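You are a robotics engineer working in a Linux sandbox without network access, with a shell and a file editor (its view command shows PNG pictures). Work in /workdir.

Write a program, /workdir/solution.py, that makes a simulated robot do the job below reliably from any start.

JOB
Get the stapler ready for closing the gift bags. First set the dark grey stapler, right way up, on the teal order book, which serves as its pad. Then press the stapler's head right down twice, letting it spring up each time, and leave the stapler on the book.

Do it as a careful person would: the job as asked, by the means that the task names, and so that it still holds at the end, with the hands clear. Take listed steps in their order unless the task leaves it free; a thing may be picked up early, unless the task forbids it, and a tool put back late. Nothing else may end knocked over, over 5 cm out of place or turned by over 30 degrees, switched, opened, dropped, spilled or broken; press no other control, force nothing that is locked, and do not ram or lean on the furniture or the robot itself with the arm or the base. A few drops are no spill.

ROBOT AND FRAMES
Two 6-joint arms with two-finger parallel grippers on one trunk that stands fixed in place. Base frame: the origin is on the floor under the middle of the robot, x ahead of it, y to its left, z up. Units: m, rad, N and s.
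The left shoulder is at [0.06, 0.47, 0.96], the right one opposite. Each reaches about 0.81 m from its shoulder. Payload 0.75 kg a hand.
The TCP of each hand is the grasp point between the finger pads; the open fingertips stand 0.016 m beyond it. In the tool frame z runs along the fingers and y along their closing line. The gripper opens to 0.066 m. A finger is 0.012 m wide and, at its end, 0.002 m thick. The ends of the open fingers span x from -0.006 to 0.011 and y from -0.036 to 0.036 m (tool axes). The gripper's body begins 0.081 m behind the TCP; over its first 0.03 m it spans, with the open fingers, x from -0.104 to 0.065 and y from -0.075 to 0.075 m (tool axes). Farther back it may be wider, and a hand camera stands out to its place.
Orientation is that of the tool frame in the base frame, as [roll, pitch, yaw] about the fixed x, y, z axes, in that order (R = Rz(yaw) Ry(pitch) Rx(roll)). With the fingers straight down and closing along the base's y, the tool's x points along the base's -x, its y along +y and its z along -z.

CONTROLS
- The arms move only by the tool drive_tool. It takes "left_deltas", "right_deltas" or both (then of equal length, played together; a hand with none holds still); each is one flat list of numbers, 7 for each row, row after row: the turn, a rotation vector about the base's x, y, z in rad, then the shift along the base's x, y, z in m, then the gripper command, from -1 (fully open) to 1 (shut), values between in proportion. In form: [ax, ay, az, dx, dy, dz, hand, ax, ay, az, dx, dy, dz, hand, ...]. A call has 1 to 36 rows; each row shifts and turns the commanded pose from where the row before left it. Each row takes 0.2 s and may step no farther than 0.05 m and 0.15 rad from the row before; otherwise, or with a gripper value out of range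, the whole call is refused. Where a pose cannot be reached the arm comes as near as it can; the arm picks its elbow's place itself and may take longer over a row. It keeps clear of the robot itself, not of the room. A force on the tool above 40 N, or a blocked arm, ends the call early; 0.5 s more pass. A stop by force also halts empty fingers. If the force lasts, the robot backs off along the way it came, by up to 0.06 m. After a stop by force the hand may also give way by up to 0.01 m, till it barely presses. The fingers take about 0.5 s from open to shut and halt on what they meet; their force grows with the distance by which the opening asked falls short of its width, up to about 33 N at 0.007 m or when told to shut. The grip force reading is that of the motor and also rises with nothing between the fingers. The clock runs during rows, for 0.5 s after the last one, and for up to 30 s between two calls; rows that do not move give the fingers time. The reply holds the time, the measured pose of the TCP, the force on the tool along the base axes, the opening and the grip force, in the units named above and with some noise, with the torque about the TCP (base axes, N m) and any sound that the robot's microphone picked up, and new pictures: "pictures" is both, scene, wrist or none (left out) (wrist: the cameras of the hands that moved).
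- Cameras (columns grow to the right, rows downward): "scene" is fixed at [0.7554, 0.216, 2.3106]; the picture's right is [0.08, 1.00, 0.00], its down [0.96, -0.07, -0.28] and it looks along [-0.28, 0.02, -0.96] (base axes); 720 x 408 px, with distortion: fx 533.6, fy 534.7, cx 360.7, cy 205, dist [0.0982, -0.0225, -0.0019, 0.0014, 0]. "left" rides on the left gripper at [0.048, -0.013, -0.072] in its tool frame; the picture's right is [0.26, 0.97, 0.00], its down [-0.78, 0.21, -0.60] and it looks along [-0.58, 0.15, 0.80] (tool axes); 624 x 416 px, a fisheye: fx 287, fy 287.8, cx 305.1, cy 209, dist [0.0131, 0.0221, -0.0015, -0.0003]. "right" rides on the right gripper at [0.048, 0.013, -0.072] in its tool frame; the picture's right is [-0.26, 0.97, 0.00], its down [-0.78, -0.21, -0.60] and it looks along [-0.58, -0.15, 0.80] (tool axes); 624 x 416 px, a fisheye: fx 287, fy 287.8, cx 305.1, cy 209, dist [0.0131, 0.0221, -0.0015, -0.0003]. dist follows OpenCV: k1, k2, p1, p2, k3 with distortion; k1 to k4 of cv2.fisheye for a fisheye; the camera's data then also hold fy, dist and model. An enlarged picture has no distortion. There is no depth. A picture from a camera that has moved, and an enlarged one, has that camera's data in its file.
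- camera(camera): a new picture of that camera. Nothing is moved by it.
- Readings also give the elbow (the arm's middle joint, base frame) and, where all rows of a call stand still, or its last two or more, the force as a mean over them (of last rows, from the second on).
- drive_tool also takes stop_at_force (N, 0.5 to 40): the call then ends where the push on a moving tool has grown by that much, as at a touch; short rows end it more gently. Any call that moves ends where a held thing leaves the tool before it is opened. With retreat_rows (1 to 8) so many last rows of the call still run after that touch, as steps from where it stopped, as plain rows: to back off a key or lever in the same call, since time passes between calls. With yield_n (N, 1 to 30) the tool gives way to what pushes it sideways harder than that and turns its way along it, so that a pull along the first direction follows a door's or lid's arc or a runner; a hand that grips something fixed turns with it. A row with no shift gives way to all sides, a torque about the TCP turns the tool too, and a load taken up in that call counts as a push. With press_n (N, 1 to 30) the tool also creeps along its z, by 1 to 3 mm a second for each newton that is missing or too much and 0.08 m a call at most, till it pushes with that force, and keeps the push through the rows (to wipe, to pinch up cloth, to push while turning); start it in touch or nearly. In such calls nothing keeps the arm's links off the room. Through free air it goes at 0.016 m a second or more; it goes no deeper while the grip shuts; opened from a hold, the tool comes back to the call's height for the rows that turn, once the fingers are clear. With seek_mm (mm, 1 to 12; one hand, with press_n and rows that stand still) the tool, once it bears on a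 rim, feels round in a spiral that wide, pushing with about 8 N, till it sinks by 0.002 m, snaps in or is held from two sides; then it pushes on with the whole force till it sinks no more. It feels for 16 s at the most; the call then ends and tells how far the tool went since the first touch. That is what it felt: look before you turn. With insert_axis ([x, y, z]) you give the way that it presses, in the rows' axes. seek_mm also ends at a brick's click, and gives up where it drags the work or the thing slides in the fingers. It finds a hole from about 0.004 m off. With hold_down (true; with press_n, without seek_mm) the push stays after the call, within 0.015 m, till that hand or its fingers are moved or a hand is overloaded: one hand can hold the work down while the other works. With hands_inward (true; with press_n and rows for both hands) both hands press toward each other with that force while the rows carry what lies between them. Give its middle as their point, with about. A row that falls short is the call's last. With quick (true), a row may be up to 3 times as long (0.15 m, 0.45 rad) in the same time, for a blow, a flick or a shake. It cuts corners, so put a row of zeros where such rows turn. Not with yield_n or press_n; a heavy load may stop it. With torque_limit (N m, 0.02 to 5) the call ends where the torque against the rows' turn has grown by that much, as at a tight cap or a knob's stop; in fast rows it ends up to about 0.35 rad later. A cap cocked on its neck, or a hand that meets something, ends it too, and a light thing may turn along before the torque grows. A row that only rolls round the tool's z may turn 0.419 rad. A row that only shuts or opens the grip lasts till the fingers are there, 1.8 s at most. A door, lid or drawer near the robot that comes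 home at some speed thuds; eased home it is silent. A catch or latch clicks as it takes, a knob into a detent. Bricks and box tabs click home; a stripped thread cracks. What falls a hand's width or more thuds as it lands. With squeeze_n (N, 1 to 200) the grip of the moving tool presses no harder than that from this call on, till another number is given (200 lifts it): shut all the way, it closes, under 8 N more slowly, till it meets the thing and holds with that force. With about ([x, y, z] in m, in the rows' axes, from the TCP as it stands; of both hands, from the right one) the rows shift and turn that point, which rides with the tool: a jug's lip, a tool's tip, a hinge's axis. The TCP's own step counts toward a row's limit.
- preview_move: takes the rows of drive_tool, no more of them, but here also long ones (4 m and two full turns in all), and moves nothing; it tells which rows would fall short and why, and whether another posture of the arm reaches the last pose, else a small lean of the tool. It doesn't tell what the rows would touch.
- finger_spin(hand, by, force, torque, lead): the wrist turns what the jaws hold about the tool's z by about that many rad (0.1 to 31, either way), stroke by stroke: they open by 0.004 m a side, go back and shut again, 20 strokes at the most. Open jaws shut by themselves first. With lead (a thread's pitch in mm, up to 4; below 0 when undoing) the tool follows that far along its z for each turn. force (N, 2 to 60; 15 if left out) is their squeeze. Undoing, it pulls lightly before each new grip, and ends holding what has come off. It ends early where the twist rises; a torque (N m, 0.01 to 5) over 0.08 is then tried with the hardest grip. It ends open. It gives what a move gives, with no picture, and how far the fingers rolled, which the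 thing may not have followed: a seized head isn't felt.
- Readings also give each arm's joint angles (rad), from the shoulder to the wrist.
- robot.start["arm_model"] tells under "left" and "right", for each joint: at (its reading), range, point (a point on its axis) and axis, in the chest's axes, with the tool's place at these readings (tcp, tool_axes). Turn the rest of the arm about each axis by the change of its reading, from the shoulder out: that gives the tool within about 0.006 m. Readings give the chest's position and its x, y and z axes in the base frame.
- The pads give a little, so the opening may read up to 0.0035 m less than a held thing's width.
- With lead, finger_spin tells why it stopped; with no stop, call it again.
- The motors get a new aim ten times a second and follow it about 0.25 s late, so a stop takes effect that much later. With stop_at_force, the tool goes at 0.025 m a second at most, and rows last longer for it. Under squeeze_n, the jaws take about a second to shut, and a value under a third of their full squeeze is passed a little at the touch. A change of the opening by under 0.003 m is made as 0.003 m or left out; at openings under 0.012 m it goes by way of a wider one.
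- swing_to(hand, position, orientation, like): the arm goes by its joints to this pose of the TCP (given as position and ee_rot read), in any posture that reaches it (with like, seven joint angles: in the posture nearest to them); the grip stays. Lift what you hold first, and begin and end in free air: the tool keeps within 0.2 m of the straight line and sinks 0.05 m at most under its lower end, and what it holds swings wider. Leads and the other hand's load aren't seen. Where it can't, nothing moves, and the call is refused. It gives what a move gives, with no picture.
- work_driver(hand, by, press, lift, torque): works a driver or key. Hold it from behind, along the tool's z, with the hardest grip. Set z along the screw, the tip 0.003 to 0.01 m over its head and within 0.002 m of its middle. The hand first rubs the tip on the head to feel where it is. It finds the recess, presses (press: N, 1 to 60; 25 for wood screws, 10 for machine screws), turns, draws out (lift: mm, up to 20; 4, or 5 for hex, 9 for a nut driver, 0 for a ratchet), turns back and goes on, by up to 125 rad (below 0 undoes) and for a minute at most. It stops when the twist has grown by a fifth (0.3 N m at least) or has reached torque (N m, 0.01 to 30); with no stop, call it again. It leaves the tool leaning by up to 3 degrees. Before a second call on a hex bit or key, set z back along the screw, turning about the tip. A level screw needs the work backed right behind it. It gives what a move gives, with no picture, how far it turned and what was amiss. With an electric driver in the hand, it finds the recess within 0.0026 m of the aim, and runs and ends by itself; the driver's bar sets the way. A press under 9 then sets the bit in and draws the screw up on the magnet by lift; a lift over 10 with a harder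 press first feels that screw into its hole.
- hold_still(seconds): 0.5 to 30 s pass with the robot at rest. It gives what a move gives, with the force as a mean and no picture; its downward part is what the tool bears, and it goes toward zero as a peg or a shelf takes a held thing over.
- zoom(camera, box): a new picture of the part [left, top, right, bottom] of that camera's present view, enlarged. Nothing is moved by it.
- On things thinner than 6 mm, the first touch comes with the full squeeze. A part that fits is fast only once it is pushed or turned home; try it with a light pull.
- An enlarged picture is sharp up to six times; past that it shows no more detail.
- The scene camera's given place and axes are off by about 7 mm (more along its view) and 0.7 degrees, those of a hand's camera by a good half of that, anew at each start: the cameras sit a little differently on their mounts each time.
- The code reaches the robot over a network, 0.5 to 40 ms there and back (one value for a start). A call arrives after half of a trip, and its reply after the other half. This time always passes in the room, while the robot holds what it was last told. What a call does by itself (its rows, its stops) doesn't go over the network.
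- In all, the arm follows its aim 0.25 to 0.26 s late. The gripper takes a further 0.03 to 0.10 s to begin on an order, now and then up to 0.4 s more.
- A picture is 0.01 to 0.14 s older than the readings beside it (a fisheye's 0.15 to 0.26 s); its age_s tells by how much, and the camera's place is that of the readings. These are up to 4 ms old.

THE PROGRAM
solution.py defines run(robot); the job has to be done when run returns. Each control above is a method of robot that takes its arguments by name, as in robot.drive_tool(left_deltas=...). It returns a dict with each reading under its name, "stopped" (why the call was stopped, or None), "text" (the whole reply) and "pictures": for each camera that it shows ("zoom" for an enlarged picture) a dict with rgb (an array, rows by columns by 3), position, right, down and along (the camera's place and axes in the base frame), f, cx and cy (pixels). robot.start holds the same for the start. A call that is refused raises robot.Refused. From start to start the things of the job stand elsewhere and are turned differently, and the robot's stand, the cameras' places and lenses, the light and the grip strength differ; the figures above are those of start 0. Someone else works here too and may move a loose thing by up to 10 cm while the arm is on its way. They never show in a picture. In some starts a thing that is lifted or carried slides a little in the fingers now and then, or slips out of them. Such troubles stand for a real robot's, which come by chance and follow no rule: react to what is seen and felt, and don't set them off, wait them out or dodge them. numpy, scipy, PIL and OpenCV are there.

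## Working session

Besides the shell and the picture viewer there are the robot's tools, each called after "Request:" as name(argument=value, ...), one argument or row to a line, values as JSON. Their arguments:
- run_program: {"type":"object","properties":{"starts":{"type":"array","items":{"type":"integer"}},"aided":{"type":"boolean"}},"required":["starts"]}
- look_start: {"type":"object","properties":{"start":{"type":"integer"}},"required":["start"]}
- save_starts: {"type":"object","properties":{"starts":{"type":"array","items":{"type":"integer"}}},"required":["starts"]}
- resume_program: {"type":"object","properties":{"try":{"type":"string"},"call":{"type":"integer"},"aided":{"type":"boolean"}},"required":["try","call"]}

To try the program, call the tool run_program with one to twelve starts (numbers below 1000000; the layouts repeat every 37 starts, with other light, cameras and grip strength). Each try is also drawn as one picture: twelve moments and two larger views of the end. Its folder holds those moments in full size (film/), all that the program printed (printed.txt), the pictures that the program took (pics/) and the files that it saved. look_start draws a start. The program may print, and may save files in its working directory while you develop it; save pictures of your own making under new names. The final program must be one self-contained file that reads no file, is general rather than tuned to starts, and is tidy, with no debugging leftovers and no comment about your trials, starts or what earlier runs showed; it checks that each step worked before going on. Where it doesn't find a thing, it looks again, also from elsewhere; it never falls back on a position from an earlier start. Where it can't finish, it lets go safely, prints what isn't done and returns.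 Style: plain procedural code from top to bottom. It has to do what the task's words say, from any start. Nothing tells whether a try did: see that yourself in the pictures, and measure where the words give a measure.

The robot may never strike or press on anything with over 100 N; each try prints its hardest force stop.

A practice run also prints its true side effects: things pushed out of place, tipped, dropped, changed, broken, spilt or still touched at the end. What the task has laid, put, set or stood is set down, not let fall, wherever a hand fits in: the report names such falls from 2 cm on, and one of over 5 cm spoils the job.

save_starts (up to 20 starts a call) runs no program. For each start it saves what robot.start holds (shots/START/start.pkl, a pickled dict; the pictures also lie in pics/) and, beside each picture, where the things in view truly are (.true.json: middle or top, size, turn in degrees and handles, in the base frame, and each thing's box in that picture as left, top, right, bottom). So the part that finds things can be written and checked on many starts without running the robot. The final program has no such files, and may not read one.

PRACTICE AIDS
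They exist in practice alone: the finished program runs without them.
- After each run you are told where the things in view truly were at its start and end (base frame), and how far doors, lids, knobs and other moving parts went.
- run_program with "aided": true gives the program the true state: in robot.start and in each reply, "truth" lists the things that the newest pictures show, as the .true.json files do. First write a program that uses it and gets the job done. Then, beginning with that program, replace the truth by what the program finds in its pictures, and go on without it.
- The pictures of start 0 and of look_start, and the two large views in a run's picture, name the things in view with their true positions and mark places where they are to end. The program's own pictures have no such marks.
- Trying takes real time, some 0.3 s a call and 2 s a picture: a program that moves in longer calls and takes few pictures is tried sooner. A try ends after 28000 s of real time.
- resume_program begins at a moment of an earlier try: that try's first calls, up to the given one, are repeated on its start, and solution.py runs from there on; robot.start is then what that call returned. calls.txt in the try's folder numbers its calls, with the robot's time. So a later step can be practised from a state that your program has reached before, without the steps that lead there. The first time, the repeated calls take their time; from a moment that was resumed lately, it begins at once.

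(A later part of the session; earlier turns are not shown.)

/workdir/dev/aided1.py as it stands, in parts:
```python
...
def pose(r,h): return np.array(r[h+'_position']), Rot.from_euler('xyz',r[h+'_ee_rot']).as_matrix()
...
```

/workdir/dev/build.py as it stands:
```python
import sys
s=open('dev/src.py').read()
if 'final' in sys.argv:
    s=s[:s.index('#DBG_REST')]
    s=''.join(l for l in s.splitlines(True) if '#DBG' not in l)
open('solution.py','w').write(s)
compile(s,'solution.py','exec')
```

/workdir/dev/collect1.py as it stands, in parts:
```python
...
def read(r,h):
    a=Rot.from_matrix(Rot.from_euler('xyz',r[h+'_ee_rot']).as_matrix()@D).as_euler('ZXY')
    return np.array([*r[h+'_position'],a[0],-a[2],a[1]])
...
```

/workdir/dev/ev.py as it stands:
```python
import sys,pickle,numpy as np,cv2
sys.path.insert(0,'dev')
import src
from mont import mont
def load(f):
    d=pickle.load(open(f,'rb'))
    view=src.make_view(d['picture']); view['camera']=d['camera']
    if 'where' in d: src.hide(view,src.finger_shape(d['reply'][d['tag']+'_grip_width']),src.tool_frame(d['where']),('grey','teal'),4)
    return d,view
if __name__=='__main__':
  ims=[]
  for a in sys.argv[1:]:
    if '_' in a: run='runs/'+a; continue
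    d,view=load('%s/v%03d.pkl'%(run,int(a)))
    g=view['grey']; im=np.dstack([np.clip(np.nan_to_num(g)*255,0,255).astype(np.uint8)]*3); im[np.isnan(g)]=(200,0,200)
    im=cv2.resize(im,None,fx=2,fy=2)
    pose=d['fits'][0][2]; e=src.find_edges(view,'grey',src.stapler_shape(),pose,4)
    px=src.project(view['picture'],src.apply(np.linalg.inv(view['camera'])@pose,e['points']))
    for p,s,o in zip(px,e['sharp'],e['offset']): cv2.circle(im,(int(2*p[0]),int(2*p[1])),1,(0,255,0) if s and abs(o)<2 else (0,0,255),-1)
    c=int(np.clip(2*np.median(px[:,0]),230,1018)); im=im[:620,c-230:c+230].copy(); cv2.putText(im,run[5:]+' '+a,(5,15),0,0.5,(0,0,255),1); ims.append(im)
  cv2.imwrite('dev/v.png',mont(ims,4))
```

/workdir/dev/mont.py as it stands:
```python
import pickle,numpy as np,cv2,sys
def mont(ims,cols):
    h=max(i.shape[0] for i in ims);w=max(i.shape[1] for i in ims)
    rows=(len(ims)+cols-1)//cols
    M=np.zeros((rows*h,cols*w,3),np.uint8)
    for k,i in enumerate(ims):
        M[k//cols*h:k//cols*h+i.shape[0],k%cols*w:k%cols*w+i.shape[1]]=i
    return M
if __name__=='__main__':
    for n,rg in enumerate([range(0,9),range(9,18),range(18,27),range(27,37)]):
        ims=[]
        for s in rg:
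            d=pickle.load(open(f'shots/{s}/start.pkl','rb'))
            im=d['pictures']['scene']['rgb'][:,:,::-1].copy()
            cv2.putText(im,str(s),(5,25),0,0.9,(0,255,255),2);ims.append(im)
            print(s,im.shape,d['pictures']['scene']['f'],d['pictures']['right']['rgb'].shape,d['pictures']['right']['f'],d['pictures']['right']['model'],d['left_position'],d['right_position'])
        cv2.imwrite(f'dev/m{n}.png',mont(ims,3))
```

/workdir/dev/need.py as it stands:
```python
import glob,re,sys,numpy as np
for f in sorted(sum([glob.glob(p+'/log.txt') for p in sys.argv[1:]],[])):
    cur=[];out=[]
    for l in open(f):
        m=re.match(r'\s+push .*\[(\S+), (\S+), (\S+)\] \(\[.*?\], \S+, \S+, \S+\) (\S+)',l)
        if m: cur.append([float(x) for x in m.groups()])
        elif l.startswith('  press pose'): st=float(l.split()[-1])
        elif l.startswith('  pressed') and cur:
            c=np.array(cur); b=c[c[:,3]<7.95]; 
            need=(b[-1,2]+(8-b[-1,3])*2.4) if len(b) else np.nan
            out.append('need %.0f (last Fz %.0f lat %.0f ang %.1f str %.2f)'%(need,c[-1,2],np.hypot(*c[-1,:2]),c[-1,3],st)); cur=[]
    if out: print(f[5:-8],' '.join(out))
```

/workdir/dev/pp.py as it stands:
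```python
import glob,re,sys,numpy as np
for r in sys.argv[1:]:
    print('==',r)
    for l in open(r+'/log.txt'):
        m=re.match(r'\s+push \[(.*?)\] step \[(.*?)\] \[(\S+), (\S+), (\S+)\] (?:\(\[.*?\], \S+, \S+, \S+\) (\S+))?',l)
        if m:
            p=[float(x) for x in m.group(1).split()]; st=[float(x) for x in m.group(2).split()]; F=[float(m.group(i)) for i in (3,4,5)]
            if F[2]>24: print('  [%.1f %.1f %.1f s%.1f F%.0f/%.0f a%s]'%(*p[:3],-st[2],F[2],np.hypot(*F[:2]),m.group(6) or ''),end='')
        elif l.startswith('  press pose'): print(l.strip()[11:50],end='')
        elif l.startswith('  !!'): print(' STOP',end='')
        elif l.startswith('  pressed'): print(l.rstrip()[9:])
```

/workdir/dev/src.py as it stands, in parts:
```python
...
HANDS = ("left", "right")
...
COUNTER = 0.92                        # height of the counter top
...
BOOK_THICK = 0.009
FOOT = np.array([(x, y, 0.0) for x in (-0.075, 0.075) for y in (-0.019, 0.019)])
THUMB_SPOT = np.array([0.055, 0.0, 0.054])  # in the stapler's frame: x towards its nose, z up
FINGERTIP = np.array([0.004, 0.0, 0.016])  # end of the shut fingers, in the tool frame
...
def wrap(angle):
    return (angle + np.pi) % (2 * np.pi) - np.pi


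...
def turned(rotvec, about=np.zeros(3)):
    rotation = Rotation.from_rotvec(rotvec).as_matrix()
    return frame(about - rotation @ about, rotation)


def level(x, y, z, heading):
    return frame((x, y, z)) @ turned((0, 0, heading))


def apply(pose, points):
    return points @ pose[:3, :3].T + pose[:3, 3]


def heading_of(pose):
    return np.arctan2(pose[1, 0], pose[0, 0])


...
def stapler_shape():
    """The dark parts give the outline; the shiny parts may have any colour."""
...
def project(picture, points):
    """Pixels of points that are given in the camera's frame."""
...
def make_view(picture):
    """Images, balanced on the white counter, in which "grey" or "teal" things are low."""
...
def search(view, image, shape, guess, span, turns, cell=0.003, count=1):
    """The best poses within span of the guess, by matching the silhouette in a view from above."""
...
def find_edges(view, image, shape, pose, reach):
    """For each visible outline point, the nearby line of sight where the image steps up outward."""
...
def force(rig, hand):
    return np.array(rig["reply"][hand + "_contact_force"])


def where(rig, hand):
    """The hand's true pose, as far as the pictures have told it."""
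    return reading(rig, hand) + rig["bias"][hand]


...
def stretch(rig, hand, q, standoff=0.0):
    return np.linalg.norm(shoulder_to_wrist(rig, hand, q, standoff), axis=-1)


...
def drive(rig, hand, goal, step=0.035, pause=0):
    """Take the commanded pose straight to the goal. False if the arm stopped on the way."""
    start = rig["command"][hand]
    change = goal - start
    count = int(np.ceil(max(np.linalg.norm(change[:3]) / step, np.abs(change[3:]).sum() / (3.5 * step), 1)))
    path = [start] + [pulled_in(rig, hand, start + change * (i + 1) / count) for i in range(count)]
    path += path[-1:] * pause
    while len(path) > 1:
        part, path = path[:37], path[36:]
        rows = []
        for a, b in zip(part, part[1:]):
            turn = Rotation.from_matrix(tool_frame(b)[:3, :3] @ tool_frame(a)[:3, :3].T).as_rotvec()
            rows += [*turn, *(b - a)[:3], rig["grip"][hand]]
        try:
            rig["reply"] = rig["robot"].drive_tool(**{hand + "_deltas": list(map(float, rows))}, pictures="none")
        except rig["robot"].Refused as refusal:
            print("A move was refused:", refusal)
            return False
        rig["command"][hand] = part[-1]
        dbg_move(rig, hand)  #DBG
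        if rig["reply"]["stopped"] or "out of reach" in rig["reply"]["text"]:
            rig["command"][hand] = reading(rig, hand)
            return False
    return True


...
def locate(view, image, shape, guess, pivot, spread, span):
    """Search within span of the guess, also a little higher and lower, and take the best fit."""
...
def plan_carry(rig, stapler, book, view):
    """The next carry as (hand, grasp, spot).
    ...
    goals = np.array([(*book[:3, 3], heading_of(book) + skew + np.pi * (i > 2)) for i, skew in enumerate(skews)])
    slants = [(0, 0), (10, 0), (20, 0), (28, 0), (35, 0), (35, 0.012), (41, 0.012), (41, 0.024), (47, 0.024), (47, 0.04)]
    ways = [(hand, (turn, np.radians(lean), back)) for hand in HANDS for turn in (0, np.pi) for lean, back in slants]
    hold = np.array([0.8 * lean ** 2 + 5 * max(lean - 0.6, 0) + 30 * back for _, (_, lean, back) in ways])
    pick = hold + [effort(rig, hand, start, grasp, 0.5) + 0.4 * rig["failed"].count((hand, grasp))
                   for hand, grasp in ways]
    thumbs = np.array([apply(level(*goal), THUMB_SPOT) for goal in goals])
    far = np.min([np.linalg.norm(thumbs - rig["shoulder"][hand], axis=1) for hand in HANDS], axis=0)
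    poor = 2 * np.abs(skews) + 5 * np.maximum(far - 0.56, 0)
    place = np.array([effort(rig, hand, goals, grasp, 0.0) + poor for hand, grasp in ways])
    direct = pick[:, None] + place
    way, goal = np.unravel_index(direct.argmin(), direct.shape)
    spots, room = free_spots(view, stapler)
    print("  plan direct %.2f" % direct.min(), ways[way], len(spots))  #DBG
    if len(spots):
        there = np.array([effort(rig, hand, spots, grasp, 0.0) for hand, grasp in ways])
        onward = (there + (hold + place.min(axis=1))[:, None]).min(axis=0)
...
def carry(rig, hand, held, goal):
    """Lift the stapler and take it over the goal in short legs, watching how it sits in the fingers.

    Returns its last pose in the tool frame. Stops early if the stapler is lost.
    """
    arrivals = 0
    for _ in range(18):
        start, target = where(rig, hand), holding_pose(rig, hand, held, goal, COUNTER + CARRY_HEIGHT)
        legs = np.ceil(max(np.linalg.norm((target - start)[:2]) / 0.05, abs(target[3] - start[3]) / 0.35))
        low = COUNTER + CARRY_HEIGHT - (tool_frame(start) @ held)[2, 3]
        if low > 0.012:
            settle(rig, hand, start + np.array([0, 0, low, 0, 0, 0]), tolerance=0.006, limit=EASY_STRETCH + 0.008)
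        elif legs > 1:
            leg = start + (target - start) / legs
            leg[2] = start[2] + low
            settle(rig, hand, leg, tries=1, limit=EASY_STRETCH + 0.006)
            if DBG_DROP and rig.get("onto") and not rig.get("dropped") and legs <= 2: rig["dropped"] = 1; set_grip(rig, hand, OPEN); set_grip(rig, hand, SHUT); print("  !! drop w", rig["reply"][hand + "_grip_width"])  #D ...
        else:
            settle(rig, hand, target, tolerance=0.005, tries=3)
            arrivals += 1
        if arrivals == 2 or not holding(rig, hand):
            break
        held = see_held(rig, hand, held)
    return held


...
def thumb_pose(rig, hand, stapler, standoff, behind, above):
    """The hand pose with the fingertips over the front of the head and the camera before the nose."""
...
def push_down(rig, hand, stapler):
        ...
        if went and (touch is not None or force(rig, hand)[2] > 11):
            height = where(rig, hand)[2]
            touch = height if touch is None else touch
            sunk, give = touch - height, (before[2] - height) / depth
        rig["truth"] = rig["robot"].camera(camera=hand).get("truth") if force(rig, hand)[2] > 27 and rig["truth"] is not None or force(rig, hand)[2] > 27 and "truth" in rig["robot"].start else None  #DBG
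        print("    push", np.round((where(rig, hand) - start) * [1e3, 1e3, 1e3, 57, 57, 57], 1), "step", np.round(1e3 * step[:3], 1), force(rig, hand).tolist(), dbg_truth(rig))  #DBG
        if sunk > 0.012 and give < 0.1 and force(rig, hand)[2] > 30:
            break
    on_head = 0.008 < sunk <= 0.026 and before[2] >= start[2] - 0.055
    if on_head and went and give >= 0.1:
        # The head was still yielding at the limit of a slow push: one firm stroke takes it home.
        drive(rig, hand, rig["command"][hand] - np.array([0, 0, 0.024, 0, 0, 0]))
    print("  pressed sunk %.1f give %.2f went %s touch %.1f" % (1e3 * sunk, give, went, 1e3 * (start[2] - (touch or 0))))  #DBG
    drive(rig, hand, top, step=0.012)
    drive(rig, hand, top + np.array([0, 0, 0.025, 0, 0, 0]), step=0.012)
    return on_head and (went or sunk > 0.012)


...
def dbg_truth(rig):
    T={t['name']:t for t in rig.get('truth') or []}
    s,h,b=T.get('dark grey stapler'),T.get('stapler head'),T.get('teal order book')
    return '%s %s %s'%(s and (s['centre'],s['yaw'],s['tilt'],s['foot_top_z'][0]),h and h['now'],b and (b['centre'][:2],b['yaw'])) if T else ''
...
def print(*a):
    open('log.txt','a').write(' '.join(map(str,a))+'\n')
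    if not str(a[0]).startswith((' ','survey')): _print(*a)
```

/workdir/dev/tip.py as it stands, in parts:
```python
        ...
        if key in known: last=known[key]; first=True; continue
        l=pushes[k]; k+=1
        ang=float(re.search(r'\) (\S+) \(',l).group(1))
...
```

```bash
cd /workdir && python3 dev/need.py 'runs/021*'; for r in runs/021_*; do echo -n "${r:9} "; grep -E "^  pressed" $r/log.txt | sed 's/  pressed//' | cut -c1-40 | tr '\n' '|'; grep "^survey" $r/log.txt | tail -2 | cut -c8-50 | tr '\n' ' '; echo; done; grep -v "lower\|push" runs/021_start71/log.txt | cut -c1-130 | sed -n 10,50p
```

```text
021_start37 need 30 (last Fz 37 lat 7 ang 8.0 str 0.50) need nan (last Fz 36 lat 7 ang 8.0 str 0.50)
021_start46 need 35 (last Fz 36 lat 11 ang 8.0 str 0.52) need 35 (last Fz 33 lat 17 ang 7.4 str 0.52)
021_start53 need 30 (last Fz 36 lat 10 ang 8.0 str 0.50) need 30 (last Fz 33 lat 2 ang 8.0 str 0.50)
021_start60 need nan (last Fz 34 lat 9 ang 8.0 str 0.49) need nan (last Fz 34 lat 8 ang 8.0 str 0.50)
021_start61 need 31 (last Fz 35 lat 8 ang 8.0 str 0.50) need 31 (last Fz 35 lat 8 ang 8.0 str 0.50)
021_start62 need nan (last Fz 32 lat 11 ang 8.0 str 0.50) need nan (last Fz 32 lat 8 ang 8.0 str 0.50)
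021_start63 need nan (last Fz 31 lat 17 ang 8.0 str 0.55) need nan (last Fz 30 lat 13 ang 8.0 str 0.55)
021_start65 need 29 (last Fz 37 lat 8 ang 8.0 str 0.50) need 31 (last Fz 38 lat 11 ang 8.0 str 0.50)
021_start67 need 31 (last Fz 37 lat 5 ang 8.0 str 0.50) need 32 (last Fz 37 lat 6 ang 8.0 str 0.50)
021_start70 need nan (last Fz 31 lat 14 ang 8.0 str 0.55) need 31 (last Fz 28 lat 25 ang 7.1 str 0.55)
021_start71 need nan (last Fz 34 lat 9 ang 8.0 str 0.50) need nan (last Fz 32 lat 12 ang 8.0 str 0.50)
021_start72 need 35 (last Fz 35 lat 14 ang 8.0 str 0.50) need 34 (last Fz 36 lat 10 ang 8.0 str 0.50)
start37  sunk 14.4 give 0.00 went True touch 19.| sunk 15.2 give 0.00 went True touch 17.|margin 19.2 ([0.416, -0.122, 0.946], -65.0, margin 18.3 ([0.414, -0.122, 0.946], -65.0, 
start46  sunk 17.1 give 0.40 went True touch 12.| sunk 16.4 give 0.26 went True touch 6.6|margin 18.2 ([0.514, -0.059, 0.946], -82.0, margin 13.6 ([0.519, -0.054, 0.946], -81.0, 
start53  sunk 16.4 give 0.02 went True touch 14.| sunk 14.8 give -0.03 went True touch 16|margin 18.3 ([0.422, -0.124, 0.946], -4.0,  margin 17.2 ([0.421, -0.124, 0.946], -4.0,  
start60  sunk 14.5 give 0.01 went True touch 16.| sunk 13.9 give 0.03 went True touch 13.|margin 19.7 ([0.351, -0.131, 0.946], 112.0, margin 17.2 ([0.353, -0.13, 0.946], 110.0,  
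start61  sunk 15.9 give 0.02 went True touch 14.| sunk 15.4 give 0.00 went True touch 10.|margin 18.5 ([0.449, -0.044, 0.946], -39.0, margin 11.4 ([0.455, -0.037, 0.946], -39.0, 
start62  sunk 13.9 give 0.01 went True touch 14.| sunk 17.1 give 0.01 went True touch 9.8|margin 18.2 ([0.455, -0.065, 0.946], -57.0, margin 12.9 ([0.462, -0.059, 0.946], -57.0, 
start63  sunk 15.5 give 0.06 went True touch 16.| sunk 13.8 give 0.02 went True touch 17.|margin 19.1 ([0.5, -0.063, 0.946], 145.0, 0 margin 19.4 ([0.499, -0.063, 0.946], 145.0, 
start65  sunk 12.7 give 0.00 went True touch 23.| sunk 11.8 give 0.05 went True touch 21.|margin 19.5 ([0.353, -0.176, 0.946], 175.0, margin 19.6 ([0.353, -0.177, 0.946], 175.0, 
start67  sunk 15.2 give 0.00 went True touch 15.| sunk 15.6 give 0.00 went True touch 17.|margin 15.1 ([0.423, -0.158, 0.946], -37.0, margin 14.9 ([0.423, -0.158, 0.946], -37.0, 
start70  sunk 15.4 give 0.04 went True touch 10.| sunk 10.4 give 0.34 went True touch 12.|margin 7.6 ([0.392, -0.001, 0.946], 84.0, 0 margin 10.9 ([0.396, -0.001, 0.946], 83.0,  
start71  sunk 16.5 give 0.03 went True touch 17.| sunk 13.2 give 0.03 went True touch 22.|margin 18.3 ([0.385, 0.003, 0.946], -110.0, margin 18.0 ([0.386, 0.002, 0.946], -110.0, 
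start72  sunk 14.2 give 0.51 went True touch 14.| sunk 17.7 give 0.05 went True touch 11.|margin 18.1 ([0.413, -0.081, 0.946], 21.0,  margin 17.0 ([0.412, -0.082, 0.946], 18.0,  
  grasp err [ 2.9  3.5 -3.2  0.3 -0.2  0.5] [31. 20.  1.] 0.452
  v008 held         1.0  -1.8   0.7  -0.8   0.1   0.1 sh 0.99 n 69  ([0.351, 0.164, 0.97], -59.0, 1, 0.952) -0.0 ([0.384, 0.004], 
  v009 held         0.6   0.0   0.2  -0.1  -0.0   0.1 sh 0.99 n 68  ([0.36, 0.127, 0.985], -71.0, 1, 0.967) -0.0 ([0.384, 0.004], 
  v010 held         0.0   0.0   0.3  -0.9  -0.3   0.1 sh 0.97 n 66  ([0.37, 0.085, 0.972], -84.0, 1, 0.953) -0.0 ([0.384, 0.004], 
  v011 held        -0.3   0.2  -0.1   0.7   0.3  -0.1 sh 0.97 n 67  ([0.378, 0.04, 0.972], -97.0, 2, 0.952) -0.0 ([0.384, 0.004], 
  v012 held        -0.2   0.1   0.0  -0.7  -0.3  -0.1 sh 0.96 n 66  ([0.389, 0.0, 0.974], -110.0, 3, 0.953) -0.0 ([0.384, 0.004], 
  placed ([0.387, 0.0, 0.947], -110.0, 1, 0.929) 0.0 ([0.384, 0.004], 70.0) 0.0275
  v015 scene grey   2.2  -1.7   5.9  -0.9   0.3  -0.2 sh 0.99 n 238 o 0.48 
  v016 scene teal  -1.4   0.0  -3.0   0.1   0.7   0.2 sh 1.00 n 392 o 0.00 
survey margin 18.3 ([0.385, 0.003, 0.946], -110.0, 0, 0.929) -0.0 ([0.384, 0.004], 70.0) 52.8
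  v017 first      -46.6   4.0  10.7   0.8  15.4  -2.6 sh 0.94 n 206 o 0.08 
  v018 first       27.8  -0.2 -27.4  -2.8 -13.7  -4.8 sh 0.99 n 183 o 0.65 
  v019 first      -30.6  15.7  14.3   4.4  13.0  -0.5 sh 0.89 n 196 o 0.20 
  v020 first       26.3   3.1 -16.4   1.0  -8.0  -4.3 sh 0.96 n 165 o 0.68 
The hand camera does not confirm where the head is; looking again.
  v022 scene grey   2.2  -1.6   5.6  -0.9   0.3  -0.2 sh 0.98 n 236 o 0.46 
  v023 scene teal  -1.4   0.0  -2.9   0.1   0.7   0.2 sh 1.00 n 392 o 0.00 
survey margin 18.3 ([0.385, 0.003, 0.946], -110.0, 0, 0.929) -0.0 ([0.384, 0.004], 70.0) 103.2
  v024 first      -44.4   4.0   8.2   0.7  14.1  -2.8 sh 0.92 n 203 o 0.12 
  v025 first       24.4   0.4 -24.4  -2.7 -12.9  -4.3 sh 1.00 n 224 o 0.72 
  v026 first      -32.8  15.3  14.6   4.7  14.2  -0.3 sh 0.92 n 203 o 0.12 
  v027 first       18.2   0.8  -3.8   7.6  -7.3  -2.8 sh 0.96 n 141 o 0.63 
The hand camera does not confirm where the head is; looking again.
  v029 scene grey   2.2  -1.6   5.8  -0.8   0.3  -0.2 sh 0.99 n 237 o 0.46 
  v030 scene teal  -1.4   0.0  -2.9   0.1   0.7   0.2 sh 1.00 n 392 o 0.00 
survey margin 18.3 ([0.385, 0.003, 0.946], -110.0, 0, 0.929) -0.0 ([0.384, 0.004], 70.0) 154.2
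  v031 first        6.2  -3.0  -6.4  -1.0  -2.9  -3.0 sh 0.98 n 198 o 0.03 
  v032 again        2.1   2.7  -1.2  -0.2  -0.7   0.1 sh 0.81 n 165  
  v032 book 17      1.5   0.6  -4.1  -1.5   1.9   0.5 sh 0.99 n 274  
  press pose left [-21.  24. -13.] 0.5005418488852396
  pressed sunk 16.5 give 0.03 went True touch 17.7
  v033 again        0.9   1.3   1.9  -0.2  -1.3   0.3 sh 0.82 n 158  
  v033 book 19     -0.9  -2.2  -3.3  -1.5   2.7   0.5 sh 0.99 n 278  
  press pose left [-20.  29.  -9.] 0.500993233732413
  pressed sunk 13.2 give 0.03 went True touch 22.6
  v034 again        0.6  -1.5  -0.5  -1.3  -0.4   0.4 sh 0.88 n 163  
  v034 book 20     -1.6  -3.0  -5.6  -1.2   3.8   0.4 sh 0.99 n 286  
  v036 scene grey   1.8  -1.0   5.4  -0.7   0.3  -0.5 sh 0.99 n 238 o 0.58 
  v037 scene teal  -1.6   0.1  -2.9   0.1   0.7   0.2 sh 1.00 n 392 o 0.00 
survey margin 18.0 ([0.386, 0.002, 0.946], -110.0, 0, 0.929) -0.0 ([0.384, 0.004], 70.0) 211.0
Done: the stapler stands on the book and its head was pressed twice.
```

```bash
cd /workdir && grep -h "!!" runs/021_start{46,70,72,62}/log.txt | cut -c1-420; python3 - <<'E'
import glob,re,numpy as np
for f in sorted(glob.glob('/workdir/runs/021*/log.txt')):
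    o=[]
    for l in open(f):
        m=re.search(r'held .*\(\[\S+ \S+ (\S+)\], \S+, (\d+), (\S+)\)',l)
        if m: o.append('%.0f/%.0f'%(1e3*(float(m.group(3))-0.92),1e3*(float(m.group(1))-0.9372)))
        if 'placed' in l or 'slipped (' in l: o.append('|')
    print(f[-15:-8],' '.join(o))
E
```

```text
  !! 142.9 ['stopped in row 1 (right hand): the force on the tool passed its limit at 43 N (the readings are from after the stop); the commanded pose is now the measured one'] stopped in row 1 (right hand): the force on the tool passed its limit at 43 N (the readings are from after the stop); the commanded pose is now the measured one
  !! 167.4 ['stopped in row 1 (right hand): the force on the tool passed its limit at 40 N (the readings are from after the stop); the commanded pose is now the measured one'] stopped in row 1 (right hand): the force on the tool passed its limit at 40 N (the readings are from after the stop); the commanded pose is now the measured one
  !! 105.6 ['stopped in row 1 (left hand): the force on the tool passed its limit at 40 N (the readings are from after the stop); the commanded pose is now the measured one'] stopped in row 1 (left hand): the force on the tool passed its limit at 40 N (the readings are from after the stop); the commanded pose is now the measured one
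  !! 107.8 ['stopped in row 1 (right hand): the force on the tool passed its limit at 46 N (the readings are from after the stop); the commanded pose is now the measured one'] stopped in row 1 (right hand): the force on the tool passed its limit at 46 N (the readings are from after the stop); the commanded pose is now the measured one
  !! 40.0 ['stopped in row 1 (left hand): the force on the tool passed its limit at 40 N (the readings are from after the stop); the commanded pose is now the measured one'] stopped in row 1 (left hand): the force on the tool passed its limit at 40 N (the readings are from after the stop); the commanded pose is now the measured one
start37 37/38 34/35 29/32 36/39 | 7/9 35/37 37/41 38/43 38/44 40/47 |
start46 32/33 33/37 33/38 43/50 28/35 | 28/29 15/18 26/30 36/39 38/39 38/39 |
start53 34/35 40/42 31/35 | 29/31 40/41 40/41 38/40 37/41 34/37 |
start60 31/32 32/33 41/42 39/41 40/42 |
start61 36/37 14/16 31/34 34/37 33/34 35/36 34/37 30/34 | 29/30 37/38 35/36 36/38 |
start62 34/34 51/53 31/33 | 0/1 39/40 23/24 34/36 41/42 36/38 |
start63 31/32 31/34 31/37 31/40 | 32/33 11/14 28/31 39/41 37/37 31/35 |
start65 30/32 23/26 25/30 29/34 23/30 | 30/31 25/27 36/37 37/38 40/42 37/40 |
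start67 24/32 35/40 35/39 37/43 33/44 |
start70 35/36 45/48 29/31 30/31 28/29 |
start71 32/33 47/48 33/35 32/35 33/37 |
start72 36/37 15/17 26/28 35/38 31/34 29/33 41/42 |
```

```bash
cd /workdir && python3 - <<'E'
s=open('dev/src.py').read()
def rep(old,new):
    global s
    assert s.count(old)==1,old
    s=s.replace(old,new)
rep('for _ in range(18):\n        start, target','for _ in range(36):\n        start, target')
rep('np.linalg.norm((target - start)[:2]) / 0.05, abs(target[3] - start[3]) / 0.35','np.linalg.norm((target - start)[:2]) / 0.028, abs(target[3] - start[3]) / 0.25')
open('dev/src.py','w').write(s)
E
python3 dev/build.py && python3 - <<'E'
s=open('/workdir/solution.py').read()
def rep(old,new):
    global s
    assert s.count(old)==1,old
    s=s.replace(old,new)
rep('THUMB_SPOT = np.array([0.055, 0.0, 0.054])','THUMB_SPOT = np.array([0.035, 0.0, 0.0505])')
rep('pictures="none")','pictures=rig.pop("shoot","none"))')
rep('''        drive(rig, hand, rig["command"][hand] - np.array([0, 0, 0.024, 0, 0, 0]))
''','''        rig["shoot"]="wrist"; t0=rig["reply"]["time"]
        drive(rig, hand, rig["command"][hand] - np.array([0, 0, 0.024, 0, 0, 0]))
        rig["truth"]=rig["reply"].get("truth"); print("  stroke",t0,rig["reply"]["time"],rig["reply"]["pictures"][hand].get("age_s"),np.round((where(rig, hand) - start)[:3]*1e3,1),force(rig,hand),dbg_truth(rig))
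''')
rep('on_head = 0.008 < sunk','on_head = 0.004 < sunk')
open('/workdir/solution.py','w').write(s)
E
```

```text
(no output)
```

Request:
run_program(
  starts=[72,70],
  aided=true,
)

```text
start 72: the program ran to its end; ended at 154 s after 151 calls; force stops 2, the hardest at 48 N; side effects: none; picture: runs/022_start72/film.png
truly, at the start (base frame, m): dark grey stapler middle [0.343, 0.141, 0.937], turned 19.0 degrees; teal order book middle [0.415, -0.082, 0.924], turned 21.0 degrees; stapler head middle [0.344, 0.137, 0.952], turned to -0.0 degrees (shut 0.0, open 8.0); toy car middle [0.58, -0.12, 0.951], turned -70.0 degrees; pack of cards middle [0.59, 0.0, 0.929], turned -98.0 degrees
truly, at the end (base frame, m): dark grey stapler middle [0.416, -0.08, 0.946], turned 17.0 degrees; teal order book middle [0.415, -0.082, 0.924], turned 21.0 degrees; stapler head middle [0.417, -0.083, 0.961], turned to -0.0 degrees (shut 0.0, open 8.0); wrapping paper sheet middle [0.575, 0.612, 0.921], its own corners [[0.325, 0.914, 0.92], [0.346, 0.294, 0.92], [0.825, 0.31, 0.92], [0.805, 0.93, 0.921]], 100% lying open; wrapping paper sheet middle [0.585, 0.644, 0.921], its own corners [[0.333, 0.945, 0.92], [0.357, 0.326, 0.925], [0.836, 0.344, 0.92], [0.813, 0.963, 0.921]], 100% lying open; wrapping paper sheet middle [0.556, 0.713, 0.92], its own corners [[0.354, 0.999, 0.92], [0.283, 0.494, 0.923], [0.758, 0.427, 0.92], [0.829, 0.932, 0.92]], 100% lying open; wrapping paper sheet middle [0.609, 0.708, 0.92], its own corners [[0.422, 1.046, 0.923], [0.322, 0.449, 0.92], [0.796, 0.37, 0.92], [0.895, 0.967, 0.92]], 100% lying open
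truly, parts that move: stapler head turns from 0 (shut) to 8 (open) degrees: -0 at the start, -0 to 7.1 on the way, -0 at the end
The stapler could not be taken where it had been seen; looking again.
Done: the stapler stands on the book and its head was pressed twice.

start 70: the program ran to its end; ended at 182 s after 184 calls; force stops 1, the hardest at 41 N; side effects: none; picture: runs/022_start70/film.png
truly, at the start (base frame, m): dark grey stapler middle [0.386, 0.16, 0.937], turned 55.0 degrees; teal order book middle [0.402, -0.009, 0.924], turned -95.0 degrees; stapler head middle [0.389, 0.158, 0.952], turned to -0.0 degrees (shut 0.0, open 8.0); toy car middle [0.63, -0.17, 0.951], turned -70.0 degrees; pack of cards middle [0.64, -0.05, 0.929], turned -98.0 degrees
truly, at the end (base frame, m): dark grey stapler middle [0.401, -0.003, 0.946], turned 85.0 degrees; teal order book middle [0.402, -0.009, 0.924], turned -95.0 degrees; stapler head middle [0.405, -0.003, 0.961], turned to -0.0 degrees (shut 0.0, open 8.0); wrapping paper sheet middle [0.625, 0.562, 0.921], its own corners [[0.375, 0.864, 0.92], [0.396, 0.244, 0.92], [0.875, 0.26, 0.92], [0.855, 0.88, 0.921]], 100% lying open
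truly, parts that move: stapler head turns from 0 (shut) to 8 (open) degrees: -0 at the start, -0 to 8 on the way, -0 at the end; top counter unit drawer slides from 0 (shut) to 455 (open) mm: 0 at the start, 0 to 0 on the way, 0 at the end
Done: the stapler stands on the book and its head was pressed twice.
```

```bash
cd /workdir && python3 dev/build.py; python3 dev/pp.py runs/022_start72 runs/022_start70; grep -h "stroke" runs/022_*/log.txt; sed -i 's/        l=pushes\[k\]; k+=1/        if k>=len(pushes): break\n        l=pushes[k]; k+=1/' dev/tip.py; ls runs/022_start72/pics | tail -40 | grep png | tr '\n' ' '; grep -n "" runs/022_start72/calls.txt | sed -n '98,116p' | cut -c1-60
```

```text
== runs/022_start72
right [114.  12. -23.] 0.49907097292313  [2.5 -0.1 -19.5 s7.0 F25/16 a]  [2.7 -0.5 -22.1 s7.0 F30/15 a5.0]  [2.8 -0.2 -23.4 s4.7 F32/14 a5.7]  [3.2 -0.2 -24.4 s3.2 F33/13 a6.3]  [3.4 -0.4 -25.2 s2.4 F34/15 a6.7] STOP sunk 12.4 give 0.34 went True touch 12.8
right [113.  14. -21.] 0.49897154741158  [2.2 0.0 -19.7 s7.0 F28/16 a4.1]  [2.6 -0.6 -21.6 s6.2 F30/14 a5.2]  [2.7 -0.4 -23.4 s4.8 F31/15 a6.0]  [3.0 -0.4 -24.1 s3.0 F34/14 a6.5]  [3.2 -0.1 -24.4 s2.0 F35/12 a6.6]  [3.5 0.0 -24.8 s2.0 F35/10 a6.8]  [3.9 0.2 -25.7 s2.0 F36/12 a7.1] STOP sunk 14.4 give 0.45 went True touch 11.3
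== runs/022_start70
left [-186.  -24.   20.] 0.547282288594  [2.1 -1.1 -17.7 s7.0 F26/20 a]  [2.2 -1.2 -19.3 s5.5 F29/19 a5.5]  [2.5 -1.1 -20.4 s3.9 F29/20 a6.0]  [2.4 -1.2 -20.9 s2.8 F30/18 a6.5]  [2.7 -1.4 -22.0 s3.2 F30/16 a7.0]  [2.9 -1.4 -23.3 s3.7 F32/15 a7.7]  [3.0 -1.5 -23.5 s2.7 F33/12 a7.9] sunk 12.3 give 0.07 went True touch 11.2
left [-186.  -29.   17.] 0.544833572862  [1.8 -1.0 -17.2 s7.0 F25/19 a]  [2.0 -1.4 -19.2 s6.6 F27/17 a]  [2.0 -1.2 -20.7 s6.2 F29/19 a6.2]  [2.2 -1.4 -21.5 s3.5 F30/18 a6.5]  [2.5 -1.7 -22.5 s2.6 F30/18 a7.1]  [2.6 -1.9 -23.0 s2.9 F32/16 a7.3]  [2.8 -2.0 -23.9 s2.4 F34/19 a8.0] STOP sunk 11.4 give 0.37 went True touch 12.5
  stroke 160.5 161.4 0.189 [  2.3  -5.3 -10.3] [-8.1 10.6  0.6] ([0.402, -0.006, 0.946], 84.0, 0, 0.929) -0.0 ([0.402, -0.009], -95.0)
  stroke 111.0 112.0 0.199 [  6.3   5.7 -14.2] [-5.4 -4.6  2.7] ([0.421, -0.072, 0.946], 24.0, 0, 0.929) 0.4 ([0.415, -0.082], 21.0)
  stroke 136.2 137.2 0.205 [  6.    5.3 -13.5] [-5.6 -4.3  2.5] ([0.42, -0.074, 0.946], 20.0, 0, 0.929) 0.4 ([0.415, -0.082], 21.0)
099_right.png 105_right.png 116_right.png 118_right.png 121_right.png 123_right.png 124_right.png 133_right.png 146_right.png 148_right.png 150_right.png 152_right.png 154_right.png 156_right.png 158_right.png 159_right.png 166_right.png 173_scene.png 174_zoom.png 175_zoom.png 98:98 107.9 s drive_tool
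99:99 108.0 s camera
100:100 109.1 s drive_tool
101:101 109.1 s camera
102:102 110.1 s drive_tool
103:103 110.1 s camera
104:104 111.0 s drive_tool
105:105 111.0 s camera
106:106 112.0 s drive_tool
107:107 113.5 s drive_tool
108:108 114.7 s drive_tool
109:109 115.4 s drive_tool
110:110 116.2 s drive_tool
111:111 116.9 s drive_tool
112:112 119.7 s drive_tool
113:113 120.7 s hold_still
114:114 120.7 s camera
115:115 122.8 s drive_tool
116:116 123.9 s drive_tool
```

```bash
cd /workdir && python3 - <<'E'
import cv2,sys,numpy as np,glob,json
sys.path.insert(0,'dev')
from mont import mont
ims=[]
for run,ns in (('022_start72',['116','123','124','146','158','159']),):
  for n in ns:
    f=glob.glob('runs/%s/pics/%s_*.png'%(run,n))[0]; im=cv2.imread(f); print(n,json.load(open(f[:-3]+'json'))['position'])
    im=(255*(im/255.)**0.6).astype(np.uint8)
    im=cv2.resize(im[20:260,170:470],None,fx=2,fy=2)
    cv2.putText(im,n,(5,15),0,0.6,(0,0,255),1); ims.append(im)
cv2.imwrite('dev/v.png',mont(ims,3))
E
```

```text
116 [0.4226, -0.1855, 1.0385]
123 [0.4227, -0.1857, 1.0344]
124 [0.424, -0.1823, 1.0418]
146 [0.4171, -0.1887, 1.0411]
158 [0.4173, -0.1895, 1.0337]
159 [0.4178, -0.1861, 1.0426]
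```

View /workdir/dev/v.png

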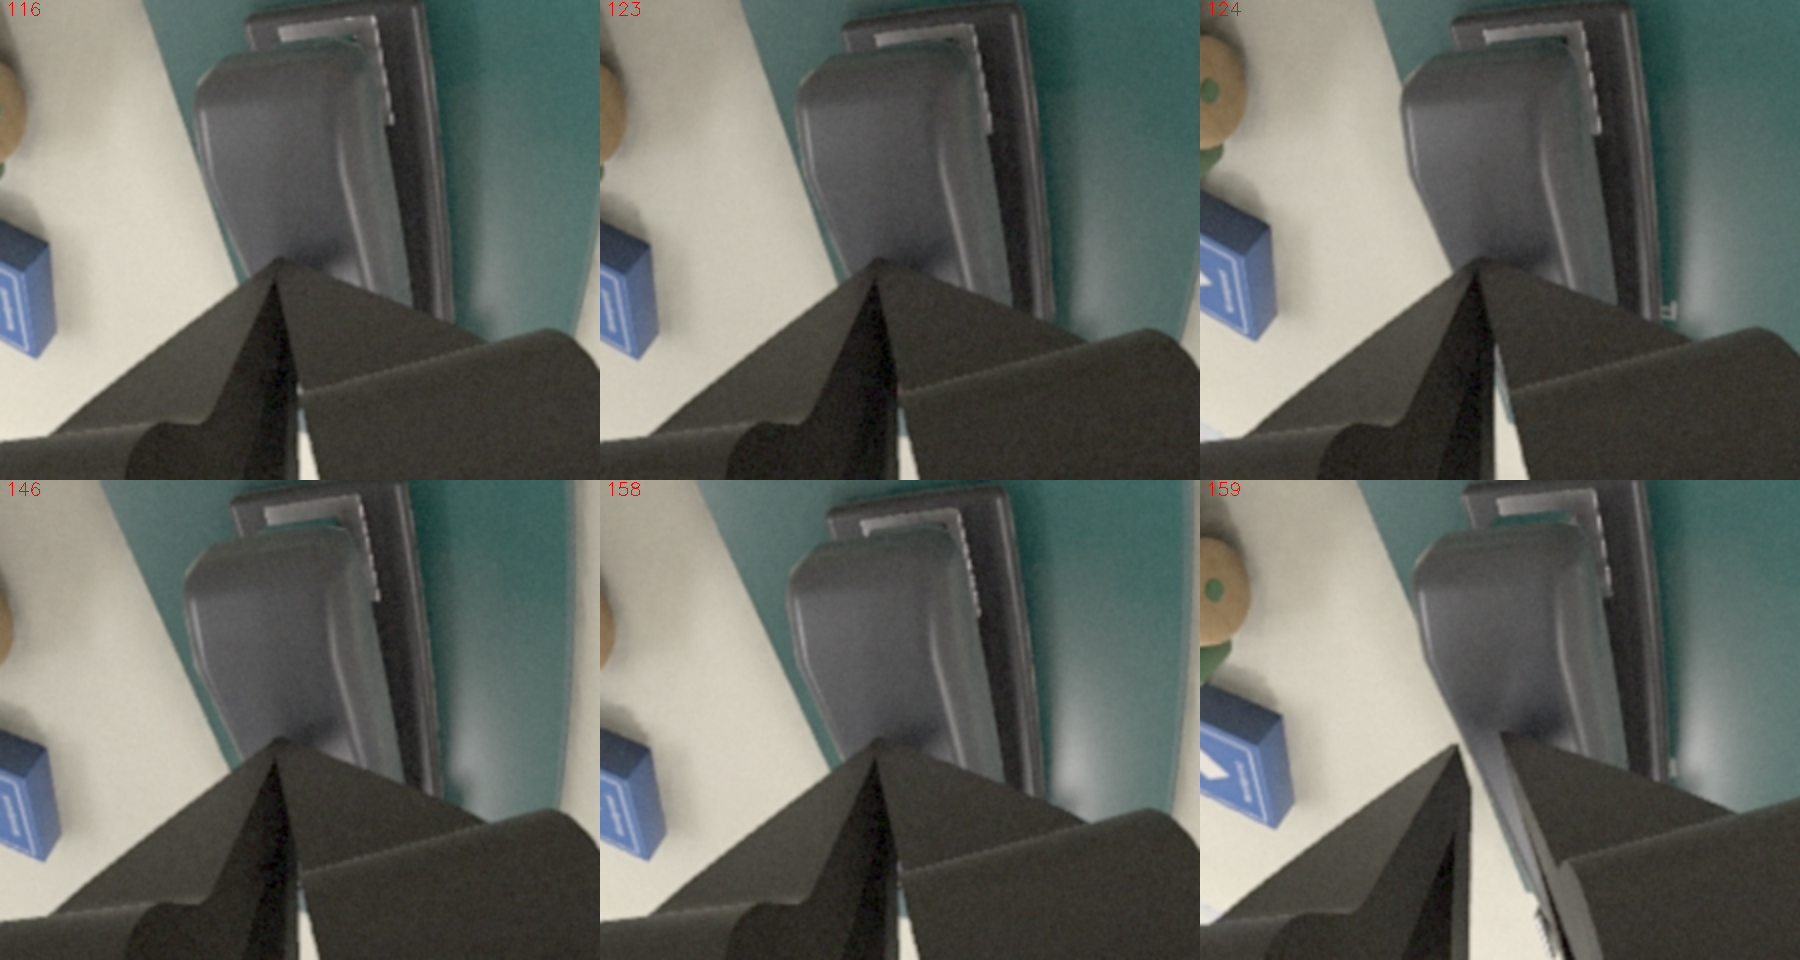

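```bash
cd /workdir && cat dev/t4.py; python3 dev/need.py 'runs/01[2-9]*' 'runs/02[01]*' | grep -o "Fz [0-9]* lat [0-9]* ang [0-9.]* str [0-9.]*" | awk '{k=$8; n[k]++; f[k]+=$2; l[k]+=$4; if($6<7.5)b[k]++} END{for(k in n) print k,n[k],f[k]/n[k],l[k]/n[k],b[k]+0}' | sort
```

```text
import sys,pickle,json,glob,numpy as np,builtins
sys.path.insert(0,'dev')
import src,src_v2
src.print=src_v2.print=lambda *a:None
from src import *
print=builtins.print
for s in range(37):
    st=pickle.load(open(f'shots/{s}/start.pkl','rb'))
    T=json.load(open(glob.glob(f'shots/{s}/pics/*scene.true.json')[0]))
    T=T if isinstance(T,list) else T.get('things',T)
    T={t['name']:t for t in T}
    a,b=T['dark grey stapler'],T['teal order book']
    S=level(*a['centre'][:2],COUNTER,np.radians(a['yaw']-90)); B=level(*b['centre'][:2],COUNTER+BOOK_THICK,np.radians(b['yaw']-90))
    rig={"failed":[],"shoulder": {h: np.add(st["chest position"], st["arm_model"][h]["point"][1]) for h in HANDS}}
    view=make_view(st['pictures']['scene']); out=[]
    sp,room=free_spots(view,S)
    for M in (src_v2,src):
        hand,g,spot=M.plan_carry(rig,S,B,view); onto=spot[2]>0.925
        t='%s %d %d %d'%(hand[0],np.degrees(g[0]),np.degrees(g[1]),g[2]*1000)
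        if not onto:
            t+=' R(%.2f %.2f %d r%.0f)'%(*spot[:2],np.degrees(wrap(spot[3])),1e3*room[np.abs(sp-spot).sum(1).argmin()])
            hand,g,spot=M.plan_carry(rig,level(*spot),B,view)
            t+=' %s %d %d %d %s'%(hand[0],np.degrees(g[0]),np.degrees(g[1]),g[2]*1000,'' if spot[2]>0.925 else 'AGAIN')
        out.append(t)
    print(s,out[0],'' if out[0]==out[1] else ' => '+out[1])
0.48 1 36 8 0
0.49 7 35.8571 7.14286 0
0.50 37 34.8108 11 1
0.51 1 35 14 0
0.52 4 36 11.75 1
0.53 1 40 3 0
0.54 7 36.1429 10.4286 0
0.55 54 33.3704 15.3333 8
```

```bash
cd /workdir && cat > dev/t5.py <<'E'
import sys,pickle,json,glob,numpy as np,builtins,types
sys.path.insert(0,'dev')
from src import *
print=builtins.print
code=open('dev/src.py').read(); Ms=[]
for w in (5,12,25):
    M=types.ModuleType('m'); exec(code.replace('5 * np.maximum(far - 0.56, 0)','%g * np.maximum(far - 0.56, 0)'%w),M.__dict__); M.print=lambda *a:None; Ms.append(M)
for s in range(37):
    st=pickle.load(open(f'shots/{s}/start.pkl','rb'))
    T=json.load(open(glob.glob(f'shots/{s}/pics/*scene.true.json')[0]))
    T=T if isinstance(T,list) else T.get('things',T)
    T={t['name']:t for t in T}
    a,b=T['dark grey stapler'],T['teal order book']
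    S=level(*a['centre'][:2],COUNTER,np.radians(a['yaw']-90)); B=level(*b['centre'][:2],COUNTER+BOOK_THICK,np.radians(b['yaw']-90))
    rig={"failed":[],"bias":dict.fromkeys(HANDS,np.zeros(6)),"shoulder": {h: np.add(st["chest position"], st["arm_model"][h]["point"][1]) for h in HANDS}}
    view=make_view(st['pictures']['scene']); out=[]
    for M in Ms:
        cur=S; t=''
        for k in range(4):
            hand,g,spot=M.plan_carry(rig,cur,B,view); t+='%s%d/%d '%(hand[0],np.degrees(g[1]),g[2]*1000); cur=level(*spot)
            if spot[2]>0.925: break
        th=apply(cur,THUMB_SPOT); h=min(HANDS,key=lambda h:np.linalg.norm(th-rig['shoulder'][h])); q=thumb_pose(rig,h,cur,0,0,0)
        out.append(t+'far %.2f str %.2f tilt %d'%(np.linalg.norm(th-rig['shoulder'][h]),stretch(rig,h,q),np.degrees(np.hypot(*q[4:]))))
    print(s,out[0],*['' if o==p else ' =%d=> '%i+o for i,(p,o) in enumerate(zip(out,out[1:]))])
E
python3 dev/t5.py
```

```text
0 l20/0 r35/0 far 0.45 str 0.50 tilt 1  
1 r41/24 far 0.60 str 0.55 tilt 28  =0=> l20/0 r35/0 far 0.55 str 0.50 tilt 29 
2 l20/0 r35/0 far 0.55 str 0.50 tilt 27  
3 l28/0 far 0.55 str 0.50 tilt 28  
4 l28/0 far 0.53 str 0.50 tilt 23  
5 l28/0 r28/0 far 0.55 str 0.50 tilt 27  
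6 r47/24 far 0.58 str 0.52 tilt 30  
7 l20/0 r20/0 far 0.49 str 0.50 tilt 13  
8 l28/0 far 0.54 str 0.50 tilt 26  
9 l10/0 r35/0 far 0.56 str 0.50 tilt 31  
10 l10/0 r28/0 far 0.53 str 0.50 tilt 23  
11 l10/0 r28/0 far 0.54 str 0.50 tilt 26  
12 l35/0 far 0.51 str 0.50 tilt 17  
13 l0/0 r35/0 far 0.49 str 0.50 tilt 14  
14 l35/0 r35/0 far 0.50 str 0.50 tilt 16  
15 l10/0 r35/0 far 0.59 str 0.53 tilt 28  =0=> l0/0 r35/0 far 0.49 str 0.50 tilt 12 
16 l20/0 r35/0 far 0.53 str 0.50 tilt 23  
17 l35/12 far 0.57 str 0.50 tilt 31  
18 l0/0 r28/0 far 0.51 str 0.50 tilt 18  
19 l28/0 r35/0 far 0.58 str 0.52 tilt 28   =1=> l28/0 r35/0 far 0.51 str 0.50 tilt 17
20 l10/0 r35/0 far 0.54 str 0.50 tilt 24  
21 l41/12 r20/0 far 0.50 str 0.49 tilt 17  
22 l35/0 far 0.54 str 0.50 tilt 24  
23 r35/0 far 0.50 str 0.49 tilt 15  
24 l20/0 r28/0 far 0.52 str 0.50 tilt 20  
25 l20/0 r35/0 far 0.51 str 0.50 tilt 19  
26 l20/0 r35/0 far 0.66 str 0.55 tilt 42  =0=> l0/0 r35/12 far 0.55 str 0.50 tilt 27 
27 r28/0 far 0.49 str 0.49 tilt 14  
28 l28/0 r20/0 far 0.45 str 0.50 tilt 3  
29 l0/0 r35/0 far 0.54 str 0.50 tilt 26  
30 l28/0 r20/0 far 0.53 str 0.50 tilt 23  
31 r41/12 far 0.55 str 0.50 tilt 28  
32 r10/0 far 0.36 str 0.43 tilt 0  
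33 l28/0 far 0.61 str 0.55 tilt 29   =1=> l0/0 l28/0 far 0.55 str 0.50 tilt 28
34 l20/0 far 0.52 str 0.50 tilt 22  
35 l35/0 far 0.50 str 0.50 tilt 16  
36 l0/0 r35/0 far 0.49 str 0.50 tilt 13  
```

```bash
cd /workdir && sed -i 's/5 \* np.maximum(far - 0.56, 0)/25 * np.maximum(far - 0.56, 0)/' dev/src.py && cat > dev/fv.py <<'E'
import sys,pickle,numpy as np,cv2
sys.path.insert(0,'dev')
import src
from ev import load
from mont import mont
ims=[]
for a in sys.argv[1:]:
    if '_' in a: run='runs/'+a; continue
    d,view=load('%s/v%03d.pkl'%(run,int(a))); g0=d['fits'][0][1]
    T=[t for t in d['truth'] if t['name']=='dark grey stapler'][0]
    if abs(src.wrap(src.heading_of(g0)-np.radians(T['yaw']-90)))>1.6: g0=g0@src.turned((0,0,np.pi))
    for e in (0,np.pi):
        r=src.locate(view,'grey',src.stapler_shape(),g0@src.turned((0,0,e)),d['where'][:3],np.array([0.02,0.02,0.012,0.06,0.06,0.08]),0.045); pose=r.pose
        g=view['grey']; im=np.dstack([np.clip(np.nan_to_num(g)*255,0,255).astype(np.uint8)]*3); im[np.isnan(g)]=(200,0,200)
        im=cv2.resize(im,None,fx=2.5,fy=2.5,interpolation=cv2.INTER_CUBIC)
        E=src.find_edges(view,'grey',src.stapler_shape(),pose,4)
        px=src.project(view['picture'],src.apply(np.linalg.inv(view['camera'])@pose,E['points']))
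        for p,s,o in zip(px,E['sharp'],E['offset']): cv2.circle(im,(int(2.5*p[0]+.75),int(2.5*p[1]+.75)),1,(0,255,0) if s and abs(o)<2 else (0,0,255),-1)
        c=int(np.clip(2.5*np.median(px[:,0]),220,1340)); r0=int(np.clip(2.5*px[:,1].mean()-300,0,440)); im=im[r0:r0+560,c-220:c+220].copy()
        cv2.putText(im,'%s %s m%.2f t%.0f z%.0f'%(run[5:],a,r.misfit,np.degrees(np.arccos(pose[2,2])),1e3*(pose[2,3]-g0[2,3])),(5,15),0,0.5,(0,0,255),1); ims.append(im)
cv2.imwrite('dev/v.png',mont(ims,4))
E
python3 dev/fv.py 021_start71 17 19 31 020_start37 48
```

```text
(no output)
```

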